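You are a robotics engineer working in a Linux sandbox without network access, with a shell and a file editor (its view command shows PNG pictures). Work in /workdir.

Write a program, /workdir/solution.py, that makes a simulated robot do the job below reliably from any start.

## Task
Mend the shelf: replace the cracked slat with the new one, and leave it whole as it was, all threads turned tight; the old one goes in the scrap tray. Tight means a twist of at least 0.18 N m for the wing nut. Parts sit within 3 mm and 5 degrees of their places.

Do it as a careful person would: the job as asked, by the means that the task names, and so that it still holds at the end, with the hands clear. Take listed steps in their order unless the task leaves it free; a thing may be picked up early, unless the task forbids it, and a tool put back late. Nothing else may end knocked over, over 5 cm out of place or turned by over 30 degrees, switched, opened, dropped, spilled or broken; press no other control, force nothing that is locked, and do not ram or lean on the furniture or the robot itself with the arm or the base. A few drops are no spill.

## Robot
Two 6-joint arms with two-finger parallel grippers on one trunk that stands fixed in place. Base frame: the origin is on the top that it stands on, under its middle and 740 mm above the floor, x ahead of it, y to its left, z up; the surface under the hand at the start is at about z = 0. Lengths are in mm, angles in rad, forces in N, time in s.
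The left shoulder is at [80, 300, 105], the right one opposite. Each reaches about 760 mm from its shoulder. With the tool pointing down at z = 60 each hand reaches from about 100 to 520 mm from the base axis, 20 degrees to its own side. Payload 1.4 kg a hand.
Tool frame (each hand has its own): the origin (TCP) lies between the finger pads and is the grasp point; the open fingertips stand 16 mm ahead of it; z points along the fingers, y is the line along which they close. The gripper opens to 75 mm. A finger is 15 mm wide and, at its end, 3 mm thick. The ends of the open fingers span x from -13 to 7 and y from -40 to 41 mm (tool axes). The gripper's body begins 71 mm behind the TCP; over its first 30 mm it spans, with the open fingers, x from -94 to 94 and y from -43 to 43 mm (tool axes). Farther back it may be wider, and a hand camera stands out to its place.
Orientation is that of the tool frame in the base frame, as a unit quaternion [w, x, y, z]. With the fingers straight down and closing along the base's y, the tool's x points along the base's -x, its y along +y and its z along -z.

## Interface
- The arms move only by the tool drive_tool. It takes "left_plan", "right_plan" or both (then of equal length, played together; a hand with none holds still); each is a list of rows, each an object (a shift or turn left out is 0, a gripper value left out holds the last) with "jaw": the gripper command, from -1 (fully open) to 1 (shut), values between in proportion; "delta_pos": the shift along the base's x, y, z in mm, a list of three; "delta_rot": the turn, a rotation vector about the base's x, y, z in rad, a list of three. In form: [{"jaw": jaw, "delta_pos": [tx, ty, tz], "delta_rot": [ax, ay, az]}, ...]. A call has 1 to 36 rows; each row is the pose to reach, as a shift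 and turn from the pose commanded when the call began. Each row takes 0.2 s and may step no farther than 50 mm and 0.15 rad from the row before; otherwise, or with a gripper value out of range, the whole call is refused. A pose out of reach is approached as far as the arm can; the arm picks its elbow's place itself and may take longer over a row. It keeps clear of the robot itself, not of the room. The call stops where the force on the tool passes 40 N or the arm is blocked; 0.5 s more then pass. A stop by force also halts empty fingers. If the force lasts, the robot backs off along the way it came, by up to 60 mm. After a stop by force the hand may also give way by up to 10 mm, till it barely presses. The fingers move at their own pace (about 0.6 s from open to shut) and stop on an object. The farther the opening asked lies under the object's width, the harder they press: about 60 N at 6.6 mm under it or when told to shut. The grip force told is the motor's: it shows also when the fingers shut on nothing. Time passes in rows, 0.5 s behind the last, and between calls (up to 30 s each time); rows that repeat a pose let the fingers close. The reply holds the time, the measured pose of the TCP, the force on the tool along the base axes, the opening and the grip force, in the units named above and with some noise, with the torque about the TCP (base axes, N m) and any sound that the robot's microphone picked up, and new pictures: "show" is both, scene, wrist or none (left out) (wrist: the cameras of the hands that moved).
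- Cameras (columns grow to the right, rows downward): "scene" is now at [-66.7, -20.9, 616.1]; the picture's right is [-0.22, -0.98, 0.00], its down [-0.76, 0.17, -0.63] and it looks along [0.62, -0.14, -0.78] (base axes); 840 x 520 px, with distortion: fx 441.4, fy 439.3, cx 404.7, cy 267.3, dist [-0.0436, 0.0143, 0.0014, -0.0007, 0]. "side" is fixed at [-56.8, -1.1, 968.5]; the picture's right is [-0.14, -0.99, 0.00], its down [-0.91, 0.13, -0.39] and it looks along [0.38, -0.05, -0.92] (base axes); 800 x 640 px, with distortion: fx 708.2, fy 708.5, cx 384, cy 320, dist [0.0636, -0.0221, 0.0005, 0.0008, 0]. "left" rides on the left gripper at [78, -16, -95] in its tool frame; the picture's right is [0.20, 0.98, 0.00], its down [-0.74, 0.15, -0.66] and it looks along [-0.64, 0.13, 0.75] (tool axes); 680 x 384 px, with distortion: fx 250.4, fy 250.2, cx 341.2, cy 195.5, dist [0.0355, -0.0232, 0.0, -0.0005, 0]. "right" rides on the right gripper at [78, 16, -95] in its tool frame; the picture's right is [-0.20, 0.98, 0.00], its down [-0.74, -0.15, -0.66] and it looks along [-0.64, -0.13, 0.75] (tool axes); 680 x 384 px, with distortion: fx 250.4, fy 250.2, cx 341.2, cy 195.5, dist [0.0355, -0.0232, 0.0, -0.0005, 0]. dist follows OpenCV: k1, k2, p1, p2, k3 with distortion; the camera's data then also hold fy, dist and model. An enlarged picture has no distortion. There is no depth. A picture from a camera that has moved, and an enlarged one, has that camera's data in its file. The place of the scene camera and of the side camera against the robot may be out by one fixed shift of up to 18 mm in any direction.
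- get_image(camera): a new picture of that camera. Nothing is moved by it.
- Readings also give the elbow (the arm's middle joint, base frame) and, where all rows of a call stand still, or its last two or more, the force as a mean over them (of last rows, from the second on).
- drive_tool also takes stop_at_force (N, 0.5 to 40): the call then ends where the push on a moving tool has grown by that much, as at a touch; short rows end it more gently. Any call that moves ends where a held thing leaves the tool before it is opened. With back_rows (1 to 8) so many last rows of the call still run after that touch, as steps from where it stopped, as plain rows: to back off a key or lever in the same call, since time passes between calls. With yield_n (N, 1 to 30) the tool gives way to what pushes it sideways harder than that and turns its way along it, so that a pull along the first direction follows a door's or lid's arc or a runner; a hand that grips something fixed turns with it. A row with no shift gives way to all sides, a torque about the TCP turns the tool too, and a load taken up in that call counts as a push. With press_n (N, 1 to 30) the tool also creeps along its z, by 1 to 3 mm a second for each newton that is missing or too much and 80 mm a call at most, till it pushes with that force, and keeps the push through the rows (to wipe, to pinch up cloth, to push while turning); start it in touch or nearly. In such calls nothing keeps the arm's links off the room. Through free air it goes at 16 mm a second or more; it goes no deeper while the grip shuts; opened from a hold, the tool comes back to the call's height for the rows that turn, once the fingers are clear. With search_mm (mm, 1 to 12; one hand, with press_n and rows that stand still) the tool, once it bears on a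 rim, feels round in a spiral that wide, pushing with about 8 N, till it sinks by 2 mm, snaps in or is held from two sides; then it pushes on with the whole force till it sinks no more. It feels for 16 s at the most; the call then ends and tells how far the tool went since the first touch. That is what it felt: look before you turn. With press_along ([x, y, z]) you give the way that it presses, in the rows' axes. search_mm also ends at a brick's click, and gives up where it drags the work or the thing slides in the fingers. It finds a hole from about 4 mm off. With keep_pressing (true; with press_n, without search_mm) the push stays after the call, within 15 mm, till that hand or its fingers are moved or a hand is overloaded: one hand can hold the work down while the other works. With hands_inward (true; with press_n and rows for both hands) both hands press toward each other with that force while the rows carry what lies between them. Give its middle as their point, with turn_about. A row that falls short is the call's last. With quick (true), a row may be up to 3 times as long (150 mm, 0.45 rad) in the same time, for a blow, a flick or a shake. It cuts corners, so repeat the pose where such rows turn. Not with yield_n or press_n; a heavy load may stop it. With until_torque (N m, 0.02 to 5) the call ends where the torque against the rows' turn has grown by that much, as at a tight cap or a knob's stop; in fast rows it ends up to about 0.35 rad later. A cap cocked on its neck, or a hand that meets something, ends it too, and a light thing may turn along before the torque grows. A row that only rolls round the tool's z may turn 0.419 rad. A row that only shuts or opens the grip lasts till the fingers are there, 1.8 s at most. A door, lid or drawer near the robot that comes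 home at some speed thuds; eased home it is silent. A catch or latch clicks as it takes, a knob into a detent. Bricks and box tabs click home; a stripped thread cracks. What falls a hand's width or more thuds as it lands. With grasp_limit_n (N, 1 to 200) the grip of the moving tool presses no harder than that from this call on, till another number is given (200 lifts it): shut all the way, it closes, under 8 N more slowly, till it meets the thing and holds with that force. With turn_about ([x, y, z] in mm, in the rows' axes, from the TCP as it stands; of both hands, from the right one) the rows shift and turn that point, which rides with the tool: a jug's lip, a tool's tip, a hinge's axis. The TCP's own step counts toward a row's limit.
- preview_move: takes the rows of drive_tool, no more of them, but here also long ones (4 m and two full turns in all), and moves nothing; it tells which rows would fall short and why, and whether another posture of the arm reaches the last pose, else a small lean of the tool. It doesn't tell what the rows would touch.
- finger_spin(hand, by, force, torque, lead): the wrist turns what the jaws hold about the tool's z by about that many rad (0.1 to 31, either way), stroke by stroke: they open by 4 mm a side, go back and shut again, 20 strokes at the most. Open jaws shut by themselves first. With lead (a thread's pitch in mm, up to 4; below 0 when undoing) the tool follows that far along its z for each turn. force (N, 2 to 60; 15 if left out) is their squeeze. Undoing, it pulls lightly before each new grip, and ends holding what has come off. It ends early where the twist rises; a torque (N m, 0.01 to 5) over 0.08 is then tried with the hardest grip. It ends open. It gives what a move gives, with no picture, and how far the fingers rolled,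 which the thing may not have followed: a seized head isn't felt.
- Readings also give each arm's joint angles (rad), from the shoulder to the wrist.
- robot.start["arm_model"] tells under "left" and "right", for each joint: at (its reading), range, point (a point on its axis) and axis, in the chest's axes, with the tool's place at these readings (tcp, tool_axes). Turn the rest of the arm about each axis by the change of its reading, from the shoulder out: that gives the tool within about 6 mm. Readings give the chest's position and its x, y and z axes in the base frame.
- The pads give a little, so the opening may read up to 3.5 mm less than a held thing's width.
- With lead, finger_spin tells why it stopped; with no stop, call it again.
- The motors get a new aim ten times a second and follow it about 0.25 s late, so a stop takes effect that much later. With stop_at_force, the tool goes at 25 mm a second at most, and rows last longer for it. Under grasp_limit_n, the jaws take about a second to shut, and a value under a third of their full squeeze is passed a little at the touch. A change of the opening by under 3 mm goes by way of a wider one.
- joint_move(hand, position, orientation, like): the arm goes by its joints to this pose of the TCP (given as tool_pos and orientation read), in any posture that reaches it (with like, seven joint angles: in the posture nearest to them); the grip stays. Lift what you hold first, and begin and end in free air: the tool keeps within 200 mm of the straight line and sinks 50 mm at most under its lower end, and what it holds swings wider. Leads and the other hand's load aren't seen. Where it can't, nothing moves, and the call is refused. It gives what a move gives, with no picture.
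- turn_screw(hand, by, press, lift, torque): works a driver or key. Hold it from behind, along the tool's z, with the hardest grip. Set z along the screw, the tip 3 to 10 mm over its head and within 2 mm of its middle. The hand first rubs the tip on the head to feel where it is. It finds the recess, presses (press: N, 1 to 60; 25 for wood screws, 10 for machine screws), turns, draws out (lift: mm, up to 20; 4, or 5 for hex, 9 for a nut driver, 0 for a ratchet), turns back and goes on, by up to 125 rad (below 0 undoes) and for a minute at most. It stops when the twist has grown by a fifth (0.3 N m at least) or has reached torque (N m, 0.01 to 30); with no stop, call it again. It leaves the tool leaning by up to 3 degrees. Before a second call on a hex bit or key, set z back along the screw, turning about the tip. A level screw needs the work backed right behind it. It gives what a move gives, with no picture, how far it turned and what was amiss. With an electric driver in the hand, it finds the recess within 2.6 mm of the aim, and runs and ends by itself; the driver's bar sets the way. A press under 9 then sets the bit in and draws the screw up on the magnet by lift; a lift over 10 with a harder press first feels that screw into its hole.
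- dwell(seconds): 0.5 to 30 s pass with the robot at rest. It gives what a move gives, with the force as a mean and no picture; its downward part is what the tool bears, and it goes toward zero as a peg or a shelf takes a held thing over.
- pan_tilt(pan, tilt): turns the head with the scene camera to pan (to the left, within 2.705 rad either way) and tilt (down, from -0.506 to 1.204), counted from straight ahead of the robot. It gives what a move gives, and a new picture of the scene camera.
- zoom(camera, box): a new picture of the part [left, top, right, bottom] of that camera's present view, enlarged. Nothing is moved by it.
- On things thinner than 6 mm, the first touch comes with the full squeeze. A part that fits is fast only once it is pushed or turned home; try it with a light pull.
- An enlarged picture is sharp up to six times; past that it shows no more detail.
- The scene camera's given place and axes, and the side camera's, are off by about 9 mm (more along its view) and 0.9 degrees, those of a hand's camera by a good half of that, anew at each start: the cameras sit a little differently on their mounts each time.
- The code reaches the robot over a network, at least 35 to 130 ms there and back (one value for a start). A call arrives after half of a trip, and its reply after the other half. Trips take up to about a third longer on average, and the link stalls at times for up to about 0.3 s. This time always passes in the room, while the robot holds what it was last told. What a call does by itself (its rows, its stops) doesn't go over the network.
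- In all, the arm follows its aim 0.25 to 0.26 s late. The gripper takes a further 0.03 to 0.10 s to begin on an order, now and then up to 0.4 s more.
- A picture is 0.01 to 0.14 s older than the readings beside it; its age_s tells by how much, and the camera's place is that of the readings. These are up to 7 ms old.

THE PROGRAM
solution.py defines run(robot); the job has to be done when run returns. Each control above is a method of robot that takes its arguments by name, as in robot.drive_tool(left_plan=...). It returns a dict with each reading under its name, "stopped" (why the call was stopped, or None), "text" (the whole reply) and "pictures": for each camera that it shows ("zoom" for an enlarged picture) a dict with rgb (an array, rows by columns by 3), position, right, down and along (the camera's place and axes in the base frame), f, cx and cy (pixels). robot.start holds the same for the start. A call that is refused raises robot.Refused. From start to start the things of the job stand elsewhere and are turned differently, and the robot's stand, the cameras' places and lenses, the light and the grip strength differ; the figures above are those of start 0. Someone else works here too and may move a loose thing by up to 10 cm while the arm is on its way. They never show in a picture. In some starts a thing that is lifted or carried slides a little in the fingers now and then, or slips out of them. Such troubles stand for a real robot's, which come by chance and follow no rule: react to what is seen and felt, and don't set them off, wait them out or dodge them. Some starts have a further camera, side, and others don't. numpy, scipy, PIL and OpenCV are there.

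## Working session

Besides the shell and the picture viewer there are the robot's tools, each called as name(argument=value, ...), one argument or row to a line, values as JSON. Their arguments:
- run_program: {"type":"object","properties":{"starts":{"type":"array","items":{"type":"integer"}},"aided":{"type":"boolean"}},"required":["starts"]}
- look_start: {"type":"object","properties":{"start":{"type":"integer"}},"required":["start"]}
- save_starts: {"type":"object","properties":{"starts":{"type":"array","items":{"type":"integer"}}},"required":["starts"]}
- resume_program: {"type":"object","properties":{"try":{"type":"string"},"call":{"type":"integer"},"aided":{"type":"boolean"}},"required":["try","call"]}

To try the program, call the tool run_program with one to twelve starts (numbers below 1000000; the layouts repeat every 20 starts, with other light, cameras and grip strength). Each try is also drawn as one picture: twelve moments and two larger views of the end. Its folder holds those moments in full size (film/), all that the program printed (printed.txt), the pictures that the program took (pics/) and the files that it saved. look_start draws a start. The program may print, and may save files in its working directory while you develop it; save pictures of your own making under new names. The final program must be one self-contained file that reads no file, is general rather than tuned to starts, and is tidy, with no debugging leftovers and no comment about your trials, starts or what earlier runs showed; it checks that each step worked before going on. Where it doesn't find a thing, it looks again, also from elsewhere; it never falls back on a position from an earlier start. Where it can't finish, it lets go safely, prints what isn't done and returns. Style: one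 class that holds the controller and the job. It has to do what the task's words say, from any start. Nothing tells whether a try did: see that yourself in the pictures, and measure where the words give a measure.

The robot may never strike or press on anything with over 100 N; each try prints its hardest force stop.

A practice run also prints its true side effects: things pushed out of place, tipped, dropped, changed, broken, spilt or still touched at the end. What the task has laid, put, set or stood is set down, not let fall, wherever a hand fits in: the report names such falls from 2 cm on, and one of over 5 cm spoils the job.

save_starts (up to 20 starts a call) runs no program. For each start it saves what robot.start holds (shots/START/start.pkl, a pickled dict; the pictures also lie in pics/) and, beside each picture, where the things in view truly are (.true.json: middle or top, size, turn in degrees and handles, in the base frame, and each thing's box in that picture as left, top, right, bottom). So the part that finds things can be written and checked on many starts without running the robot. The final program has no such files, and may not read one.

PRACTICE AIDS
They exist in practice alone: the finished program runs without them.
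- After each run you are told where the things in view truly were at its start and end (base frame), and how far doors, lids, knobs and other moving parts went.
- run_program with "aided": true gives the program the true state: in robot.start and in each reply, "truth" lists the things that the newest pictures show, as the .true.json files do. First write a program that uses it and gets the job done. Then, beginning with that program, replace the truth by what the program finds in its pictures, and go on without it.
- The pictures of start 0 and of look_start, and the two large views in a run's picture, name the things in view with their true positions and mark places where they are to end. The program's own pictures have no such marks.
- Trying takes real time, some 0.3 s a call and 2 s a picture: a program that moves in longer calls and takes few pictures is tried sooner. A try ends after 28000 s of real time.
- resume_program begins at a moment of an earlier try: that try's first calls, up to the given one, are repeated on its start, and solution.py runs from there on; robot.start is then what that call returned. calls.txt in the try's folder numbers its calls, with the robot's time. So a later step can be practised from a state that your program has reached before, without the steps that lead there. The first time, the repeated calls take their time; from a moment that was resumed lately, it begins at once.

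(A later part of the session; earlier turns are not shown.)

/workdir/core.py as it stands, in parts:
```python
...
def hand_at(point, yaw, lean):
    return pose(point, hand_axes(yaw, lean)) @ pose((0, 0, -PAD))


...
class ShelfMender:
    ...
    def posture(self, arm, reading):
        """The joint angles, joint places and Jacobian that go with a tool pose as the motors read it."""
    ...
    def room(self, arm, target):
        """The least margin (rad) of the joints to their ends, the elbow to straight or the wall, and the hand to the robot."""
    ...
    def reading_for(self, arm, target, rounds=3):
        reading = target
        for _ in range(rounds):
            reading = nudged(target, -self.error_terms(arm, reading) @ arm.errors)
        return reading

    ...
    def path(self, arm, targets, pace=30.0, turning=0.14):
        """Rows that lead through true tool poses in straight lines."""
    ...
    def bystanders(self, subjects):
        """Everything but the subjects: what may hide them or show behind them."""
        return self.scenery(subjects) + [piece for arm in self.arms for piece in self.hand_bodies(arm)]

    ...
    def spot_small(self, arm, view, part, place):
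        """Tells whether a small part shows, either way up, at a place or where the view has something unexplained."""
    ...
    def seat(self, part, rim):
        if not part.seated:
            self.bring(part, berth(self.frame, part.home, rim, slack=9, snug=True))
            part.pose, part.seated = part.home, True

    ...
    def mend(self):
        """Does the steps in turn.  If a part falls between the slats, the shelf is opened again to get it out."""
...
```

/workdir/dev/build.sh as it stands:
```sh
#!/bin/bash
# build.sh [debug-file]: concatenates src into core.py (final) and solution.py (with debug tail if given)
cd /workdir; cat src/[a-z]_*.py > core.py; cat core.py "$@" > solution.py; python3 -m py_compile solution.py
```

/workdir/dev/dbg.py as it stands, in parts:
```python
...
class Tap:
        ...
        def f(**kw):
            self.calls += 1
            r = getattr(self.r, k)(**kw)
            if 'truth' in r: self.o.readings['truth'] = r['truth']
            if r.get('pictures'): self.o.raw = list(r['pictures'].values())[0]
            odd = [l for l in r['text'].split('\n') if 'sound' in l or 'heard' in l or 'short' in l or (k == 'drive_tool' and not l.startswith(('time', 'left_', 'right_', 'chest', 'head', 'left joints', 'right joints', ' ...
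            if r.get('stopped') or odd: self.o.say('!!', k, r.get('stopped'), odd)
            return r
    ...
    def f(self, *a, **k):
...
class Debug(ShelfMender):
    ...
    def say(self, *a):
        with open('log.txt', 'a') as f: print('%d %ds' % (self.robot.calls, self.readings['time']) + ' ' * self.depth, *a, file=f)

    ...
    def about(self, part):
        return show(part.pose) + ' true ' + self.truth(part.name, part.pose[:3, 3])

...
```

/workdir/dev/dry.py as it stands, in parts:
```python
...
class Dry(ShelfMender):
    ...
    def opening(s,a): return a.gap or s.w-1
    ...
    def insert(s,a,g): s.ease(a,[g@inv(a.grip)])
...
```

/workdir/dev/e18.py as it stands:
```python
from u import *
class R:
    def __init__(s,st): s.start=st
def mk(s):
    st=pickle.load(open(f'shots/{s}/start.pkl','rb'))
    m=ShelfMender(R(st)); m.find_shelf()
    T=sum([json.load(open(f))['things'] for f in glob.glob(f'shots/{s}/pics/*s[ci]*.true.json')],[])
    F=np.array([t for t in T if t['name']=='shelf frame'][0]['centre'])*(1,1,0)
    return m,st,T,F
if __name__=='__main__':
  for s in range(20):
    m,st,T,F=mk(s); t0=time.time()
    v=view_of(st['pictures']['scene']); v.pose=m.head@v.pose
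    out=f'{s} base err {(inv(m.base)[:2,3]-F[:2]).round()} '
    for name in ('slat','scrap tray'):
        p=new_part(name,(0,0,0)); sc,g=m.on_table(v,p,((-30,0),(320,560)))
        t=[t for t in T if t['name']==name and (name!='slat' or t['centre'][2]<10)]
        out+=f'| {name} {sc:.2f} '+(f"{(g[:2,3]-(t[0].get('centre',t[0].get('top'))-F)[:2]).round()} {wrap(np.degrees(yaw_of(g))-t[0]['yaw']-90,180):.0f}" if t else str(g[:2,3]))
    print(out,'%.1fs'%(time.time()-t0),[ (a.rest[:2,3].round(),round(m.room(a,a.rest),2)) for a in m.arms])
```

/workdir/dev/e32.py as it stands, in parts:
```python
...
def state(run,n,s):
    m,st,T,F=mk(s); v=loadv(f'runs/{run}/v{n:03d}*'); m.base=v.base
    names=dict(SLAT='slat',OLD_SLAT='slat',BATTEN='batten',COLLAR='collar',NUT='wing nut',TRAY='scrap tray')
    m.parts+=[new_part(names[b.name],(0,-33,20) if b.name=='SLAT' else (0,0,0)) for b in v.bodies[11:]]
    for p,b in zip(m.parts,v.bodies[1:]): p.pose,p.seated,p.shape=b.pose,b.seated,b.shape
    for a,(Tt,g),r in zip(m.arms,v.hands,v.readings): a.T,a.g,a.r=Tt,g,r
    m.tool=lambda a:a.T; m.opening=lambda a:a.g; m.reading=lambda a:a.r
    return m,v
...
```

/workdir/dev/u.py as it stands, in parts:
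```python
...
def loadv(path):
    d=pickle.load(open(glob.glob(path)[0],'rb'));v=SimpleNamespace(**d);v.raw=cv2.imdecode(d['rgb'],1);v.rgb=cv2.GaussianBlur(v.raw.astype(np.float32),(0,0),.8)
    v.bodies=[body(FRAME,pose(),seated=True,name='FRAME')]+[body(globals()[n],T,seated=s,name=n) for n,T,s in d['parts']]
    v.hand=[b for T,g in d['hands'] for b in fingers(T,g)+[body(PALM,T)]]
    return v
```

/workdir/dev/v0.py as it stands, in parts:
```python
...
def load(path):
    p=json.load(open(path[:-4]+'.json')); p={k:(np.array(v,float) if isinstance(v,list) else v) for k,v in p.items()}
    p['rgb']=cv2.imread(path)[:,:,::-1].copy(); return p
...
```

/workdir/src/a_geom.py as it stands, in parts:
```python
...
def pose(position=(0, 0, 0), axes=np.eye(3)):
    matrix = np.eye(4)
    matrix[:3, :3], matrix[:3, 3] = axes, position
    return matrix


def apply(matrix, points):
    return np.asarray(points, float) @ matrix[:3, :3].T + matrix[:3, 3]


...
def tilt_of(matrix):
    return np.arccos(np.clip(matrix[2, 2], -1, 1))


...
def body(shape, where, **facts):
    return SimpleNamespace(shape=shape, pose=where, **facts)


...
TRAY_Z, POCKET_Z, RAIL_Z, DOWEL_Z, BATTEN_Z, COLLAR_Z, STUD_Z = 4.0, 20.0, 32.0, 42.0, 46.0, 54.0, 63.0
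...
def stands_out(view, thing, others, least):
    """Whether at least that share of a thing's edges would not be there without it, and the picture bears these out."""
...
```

```bash
cd /workdir && grep -h -B2 "lifts False" runs/01[45]*/log.txt | grep "< ease" | awk 'NR%2==1' | sed 's/.*ease \(None\|stopped\)[^[]*\(\[[^]]*\]\).*F \(\[.*\]\).*/\1 \2 \3/' | head -70
```

```text
None [-0.   0.6 -7.7  0.5  0.4  0.2] [-1.6  1.5 -4.6]
None [-0.6 -0.2 -7.6  0.8  0.4  0.1] [-1.9  4.9 -4.8]
None [ 0.3  0.2 -8.4 -0.5  0.5  0.1] [ 1.3 -0.1 -2.1]
None [ 0.2 -0.6 -8.1 -0.4  0.5 -0.3] [-4.7 -3.4 -7.8]
None [ 1.   1.  -8.   0.4  0.3 -0. ] [-0.8  1.9 -5.1]
None [ 0.2 -0.5 -8.5 -0.5  0.2  0. ] [-0.8 -1.3 -5.6]
None [ 0.1  0.1 -7.3 -0.5  0.3  0.2] [-2.2 -2.2 -4.6]
None [ 0.5 -0.1 -7.7 -0.7  1.   0.9] [2.9 3.2 0.5]
None [ 0.2  0.7 -7.8 -0.9  0.7 -0.4] [6.9 4.6 0. ]
None [ 0.1 -0.9 -7.5 -0.7  0.4 -0.2] [-0.1 -2.4 -4.5]
None [ 0.4 -0.2 -6.1  0.5  0.8  0.4] [-0.6  1.1 -5.9]
None [ 0.2  0.1 -8.4  0.3  0.8  0.2] [-3.9  1.  -2.2]
None [-0.1 -0.3 -8.6  0.1  0.4 -0.2] [-1.9  2.1 -3.6]
None [-0.  -0.4 -6.3  0.7  0.6 -0.1] [-1.8  2.7 -5.9]
None [-0.2 -0.2 -8.6 -0.4  0.4  0.2] [-2.8 -3.7 -6.2]
None [ 0.2  0.1 -7.7 -0.7  0.6  0.1] [ 1.6  0.9 -0.8]
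None [ 0.4 -0.8 -8.7 -0.7  1.1  0.2] [ 2.6  1.9 -0.8]
None [ 0.7 -0.1 -8.3 -0.9  0.7  0.5] [-1.7 -1.3 -0.1]
None [ 0.2  0.3 -8.4 -0.5  0.9 -0.4] [-5.8 -4.2 -5.9]
None [-1.   0.3 -7.4 -0.7  0.6  0. ] [-1.5 -1.5 -4.2]
None [ 0.9 -0.2 -7.6 -0.4  0.1  0.1] [ 0.1  0.1 -1.3]
None [ 0.4 -0.5 -7.9 -0.6  0.3 -0.1] [-2.5 -2.7 -3.5]
None [ 0.7 -1.2 -7.8  0.7  0.8  0.5] [ 8.4 -6.7  1.1]
None [ 0.4  0.1 -8.4  0.4  0.5  0.1] [-3.7  3.5 -4.8]
None [-0.6 -0.6 -7.4 -0.4  0.4 -0.1] [-2.4 -2.1 -4.5]
None [ 0.1 -0.2 -8.5 -0.4  0.2  0.3] [ 0.   0.1 -5.1]
None [ 0.1 -0.3 -7.6 -0.9  0.6  0.2] [-2.9 -3.8 -2.2]
None [ 0.6 -0.9 -8.8 -0.9  0.5  0.5] [-6.  -3.4 -6.4]
None [ 0.1  0.4  0.2 -0.1 -0.3 -1.2] [-7.2 -5.2 -5. ]
None [ 0.2 -0.6 -7.9 -0.4  0.4  0. ] [-1.8 -1.7 -5.6]
None [ 0.5  0.1 -8.1 -0.7  0.4  0.7] [1.8 2.  0.2]
None [-0.2  0.2 -8.4 -0.4  0.8 -0.8] [ 1.8  1.2 -1.6]
None [-0.5 -0.9 -7.8 -0.4  0.5 -0.1] [-2.5 -3.  -5.1]
None [ 0.7 -1.1 -7.9 -0.5  0.5  0.3] [-1.6 -2.1 -5.3]
None [ 0.8 -0.6 -7.4 -0.6  0.4  0.2] [-2.7 -3.9 -5.2]
None [ 0.5 -1.  -8.1 -0.5  0.5 -0.1] [ 0.5 -0.1 -4.7]
None [ 1.1 -1.3 -9.1 -0.6  0.4  0.5] [-2.5 -1.5 -3.5]
None [ 0.1  0.2 -8.2 -0.6  1.1 -0.6] [-1.8 -1.2 -5.3]
None [-0.8 -0.3 -7.7 -0.4  0.2 -0. ] [-2.  -2.  -5.4]
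None [ 0.3 -0.6 -8.5 -0.4  0.4  0.2] [-2.7 -2.9 -3.8]
None [ 0.5 -1.9 -8.3  0.1  1.1  1.3] [-7.9  9.  -2.6]
None [-0.3 -0.4 -8.2  0.2  0.4  0.1] [-0.8  1.1 -0.1]
None [ 0.1  0.7 -8.2  0.4  0.9 -0.3] [ 0.4  0.  -2.9]
None [-0.2 -0.7 -8.2 -0.5  0.5  0.1] [-3.9 -5.1 -5.7]
None [ 0.9 -1.2 -6.7 -0.9  0.7 -0. ] [-5.2 -3.8 -8.2]
None [-0.1 -0.8 -8.1 -0.5  0.3  0. ] [-0.9 -1.1 -5.3]
None [ 0.9 -0.5 -8.4 -0.5  0.5  0.3] [-1.   0.4 -2.7]
None [-0.3  0.2 -8.  -0.7  1.4 -0.2] [-3.9 -2.3 -6.9]
None [-0.1 -0.4 -7.2 -0.6  0.7 -0.1] [ 1.3  1.5 -4.2]
None [ 0.1 -0.9 -8.2 -0.3  0.3  0.1] [-1.3 -1.1 -5.3]
None [ 0.2 -1.  -8.6 -0.6  1.5  0.2] [-6.8 -1.5 -6.2]
None [ 0.1 -0.3 -8.5 -0.5  0.6  0.1] [-2.3 -0.6 -1.9]
None [-0.3 -0.3 -8.4 -0.6  1.9 -0.2] [ 1.2  1.7 -3.1]
None [-0.5 -0.2 -7.  -0.4  0.5 -0. ] [ 0.1  0.  -4.5]
None [ 0.3 -0.7 -7.7 -0.6  0.4  0.4] [ 1.4  0.4 -5.9]
None [-0.1 -0.1 -7.3 -0.5  0.5  0.1] [ 1.   0.9 -6.7]
None [ 0.4 -0.5 -8.5 -0.3  0.9 -0.1] [ 3.   1.4 -0.7]
None [-0.6  0.1 -8.2 -0.3  0.6 -0.2] [-3.6 -1.1 -5.7]
None [-0.1 -0.7 -6.5 -0.5  0.5 -0.4] [-2.4 -1.4 -5.3]
None [ 0.9  0.1 -7.2 -0.7  0.6  0.1] [-1.  -0.8 -5.3]
None [-0.   0.1 -7.5 -0.8  0.4  0.4] [ 0.  -1.1 -4.6]
None [ 0.3 -0.4 -8.6 -0.4  0.2  0.1] [-1.2 -1.  -3.4]
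None [ 1.  -1.  -8.7 -0.1  0.2  0. ] [ 1.2  0.9 -1.3]
None [ 0.4 -1.1 -8.4 -0.4  0.5  0.3] [-0.8 -0.4 -2.4]
None [ 0.1 -0.3 -8.6 -1.   0.8 -0.4] [ 1.5  1.7 -2.6]
None [-0.6 -0.4 -6.8 -0.6  0.3 -0.3] [-1.7 -4.3 -5.8]
None [ 0.7 -1.4 -8.  -0.1  0.2  0. ] [-2.5 -2.  -5.5]
None [ 0.3 -0.  -8.1 -0.2  0.3  0.1] [ 2.   2.6 -3.4]
None [ 0.4 -0.2 -8.2 -0.7  0.9  0.7] [-1.9 -0.3 -3.6]
None [ 0.2  0.6 -8.2 -0.6  1.2 -0.7] [10.   6.3 -0.1]
```

```bash
cd /workdir && grep -B2 -A3 "passed its limit" runs/014_start52/log.txt | cut -c1-330; cat > dev/e58.py <<'EOF'
from e32 import *
import io,core
def cp(run,k):
    class U(pickle.Unpickler):
        def persistent_load(s,n): return getattr(core,n)
    m=ShelfMender.__new__(ShelfMender); m.__dict__.update(U(open(glob.glob(f'runs/{run}/cp{k:02d}*')[0],'rb')).load()); return m
if __name__=='__main__':
  for run in ('014_start52','015_start81','015_start92','015_start80'):
    k=max(int(f.split('/cp')[1][:2]) for f in glob.glob(f'runs/{run}/cp*')); m=cp(run,k)
    for nut in m.nuts:
        p=nut.plan; print(run,p.arm.name,np.degrees([p.lean,p.middle,p.span]))
        for y in (-.5,.5):
            T=hand_at(apply(nut.home,(0,0,14)),p.middle+y*p.span,p.lean); r=m.reading_for(p.arm,T); print('   ',np.degrees(m.posture(p.arm,r).angles),round(m.room(p.arm,T),2), (inv(m.base)@r)[:3,3])
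  print(np.degrees(p.arm.limits).T)
EOF
python3 dev/e58.py; sed -n 551,555p runs/015_start81/calls.txt
```

```text
560 1402s    < jiggle None [93.9 -0.1 62.9 y27.2 t1.0] true [95.  0. 61.] y27 t1 gap 14.9 F [ 0.  -0.3  1. ] Tz 0.01
562 1411s    < ease None [-0.3  0.8  4.9 -0.5  0.1 -0.1][93.5 0.6 62.3 y-97.9 t1.5] true [95.  0. 61.] y262 t0 gap 15.0 F [-5.3 -3.7 -3.4] Tz 0.01
563 1411s     !! drive_tool stopped in row 11 (right hand): the force on the tool passed its limit at 40 N (the readings are from after the stop); the commanded pose is now the measured one ['stops so far: 1, the hardest at 40 N']
563 1414s     < ease stopped in row 11 (right hand): the force on the tool passed its limit at 40 N (the readings are from after the stop); the commanded pose is now the measured one [ 0.7  1.4 -8.3 -1.2  1.6  3.6][93.8 1.7 63.0 y-94.3 t3.0] true [95.  1. 61.] y266 t0 gap 14.4 F [3.1 2.4 2.7] Tz 0.01
564 1414s     !! drive_tool None ['stops so far: 1, the hardest at 40 N']
564 1416s     < ease None [ 0.1  0.4  0.2 -0.1 -0.3 -1.2][93.7 0.9 62.5 y-99.1 t1.6] true [95.  1. 61.] y261 t0 gap 14.8 F [-7.2 -5.2 -5. ] Tz 0.03
564 1416s    < lifts False [93.7 0.9 62.5 y-99.1 t1.6] true [95.  1. 61.] y261 t0 gap 14.8 F [-7.2 -5.2 -5. ] Tz 0.03
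014_start52 right [ 10.  25. 180.]
    [  47.94   14.48   83.04  -95.52   -9.95 -113.48] 0.08 [283.   -36.59  82.26]
    [  51.09   13.83   83.8  -104.51    9.2    63.23] 0.46 [284.72 -41.04  82.74]
014_start52 right [ 15.   32.5 125. ]
    [ 32.92  49.08  29.52 -87.95 -14.27 -62.35] 0.13 [470.1  -38.5   82.87]
    [ 31.68  49.17  29.37 -87.82  13.34  62.16] 0.13 [473.45 -44.28  82.73]
015_start81 right [ 10.   32.5 165. ]
    [  59.34   16.41   80.13  -95.85   -8.8  -112.04] 0.1 [229.9   16.3   84.69]
    [  62.26   15.88   80.89 -106.11    9.46   49.78] 0.49 [229.86  10.86  84.21]
015_start81 right [ 10.  40. 150.]
    [ 39.04  47.8   31.57 -85.02  -9.21 -76.25] 0.12 [420.57  12.77  83.98]
    [ 41.49  48.11  30.99 -84.97  11.01  70.81] 0.12 [421.55   7.91  83.53]
015_start92 right [ 10.  25. 180.]
    [  47.86   14.48   82.97  -95.43   -9.53 -113.58] 0.08 [282.54 -35.97  82.82]
    [  51.41   13.39   84.34 -104.73    8.73   62.72] 0.46 [283.34 -41.97  83.  ]
015_start92 right [ 15.   32.5 115. ]
    [ 32.91  48.12  31.1  -89.47 -13.37 -57.51] 0.15 [468.27 -38.81  83.86]
    [ 31.87  47.12  32.94 -90.67  12.14  56.68] 0.16 [471.07 -45.74  83.72]
015_start80 right [ 10.  25. 180.]
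    [  49.16   -0.94  100.05  -97.36   -9.64 -113.92] 0.07 [230.86 -84.2   83.95]
    [  53.01   -1.75  100.84 -106.59    9.03   62.09] 0.5 [233.61 -89.72  84.12]
015_start80 right [ 10.  15. 200.]
    [  28.97   31.35   59.16  -88.75   -9.89 -113.74] 0.08 [421.78 -87.    83.08]
    [ 31.6   30.76  60.   -94.47   9.95  83.86] 0.28 [423.79 -92.95  83.38]
[[-148.    -88.    -11.75 -254.25  -88.   -118.  ]
 [ 173.    118.    161.25  -78.25   88.    118.  ]]
551 1374.0 s drive_tool
552 1376.8 s drive_tool
553 1379.0 s drive_tool
554 1381.0 s drive_tool
555 1382.4 s drive_tool
```

```bash
cd /workdir && cat > dev/x_long.py <<'EOF'

class Enough(Exception): pass


class Dropper(Debug):
    armed = False

    def send(self, arm, aims, gap=None, **o):
        if self.readings['time'] > self.limit: raise Enough
        if self.armed and arm.held is not None:
            self.armed = False
            k = self.rng.integers(1, len(aims) + 1) if self.where == 'hoist' else self.rng.integers(1, max(3, min(12, len(aims) - 9)))
            super().send(arm, aims[:k])
            part, arm.held = arm.held, None
            self.say('!! DROP', self.where, part.name, self.about(part))
            super().send(arm, (aims[k:] + [aims[-1]] * 2)[:2] if self.rng.random() < 0.6 else [arm.aim] * 2, gap=self.opening(arm) + 6)
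            arm.held = part
            return super().send(arm, [arm.aim] * 3, gap=0)
        return super().send(arm, aims, gap, **o)

    def pick(self, part, plan):
        self.where = None
        super().pick(part, plan)
        if not part.small and self.drops < 2 and self.rng.random() < (0.95, 0.5)[self.drops]:
            self.where = 'hoist' if self.rng.random() < (0.5 if part.pose[2, 3] > 22 else 0.15) else 'carry'

    def maybe(self, where):
        if self.where == where:
            self.armed, self.drops = True, self.drops + 1

    def hoist(self, arm):
        self.maybe('hoist'); super().hoist(arm)

    def carry(self, arm, goal):
        self.maybe('carry'); super().carry(arm, goal)

    def checkpoint(self, k):
        self.drops = 0; super().checkpoint(k)

    def put_back_battens_and_collars(self):
        for part in self.battens[::-1]: self.seat(part, STUD_Z)
        raise Enough


def run(robot):
    m = Dropper(robot)
    m.rng, m.drops, m.where, m.limit = np.random.default_rng(int(abs(sum(robot.start['left_tool_pos'])) * 100)), 0, None, 2300
    try: m.mend()
    except Enough: print('enough')
EOF
dev/build.sh dev/dbg.py dev/x_long.py; python3 dev/dry.py 0.25 23 2>&1 | tail; python3 - <<'EOF'
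import sys; sys.path.insert(0,'/workdir/dev')
from e32 import *
for run,s,full,z,k,pl in (('011_start0',0,199,205,6,(-241.5,-28.5,16)),('011_start9',9,86,92,9,(94.4,0,70)),('015_start83',3,84,85,6,(-94,0,46))):
    m,v=state(run,full,s); vz=loadv(f'runs/{run}/v{z:03d}*'); m.hand_picture=lambda *a:vz; p=m.parts[k]; t=time.time()
    print(m.spot_small(m.arms[0],v,p,pose(pl)),p.name,p.pose[:3,3],np.degrees(tilt_of(p.pose)),time.time()-t)
import re
bad=n=0
for log in sorted(glob.glob('runs/01[2-5]*/log.txt')):
    run=log[5:-8]; s=int(run.split('start')[1])%20
    for g in re.findall(r'choose v(\d+) (collar|wing nut|slat|batten|cracked slat) True',open(log).read()):
        m,v=state(run,int(g[0]),s); p=m.parts[v.tag]; n+=1
        if not stands_out(v,body(p.shape,p.pose),m.bystanders([p]),.5 if p.small else .12): print('lost',run,g)
print(n)
EOF
```

```text
== 23 24s The shelf is mended.
True collar [-245.19  -33.61   -0.23] 2.831002104064365 1.3861331939697266
True wing nut [94.54  0.52 61.68] 0.747801902999472 3.8316049575805664
True collar [-93.16  -0.19  46.21] 2.4932739890439275 1.8060708045959473
104
```

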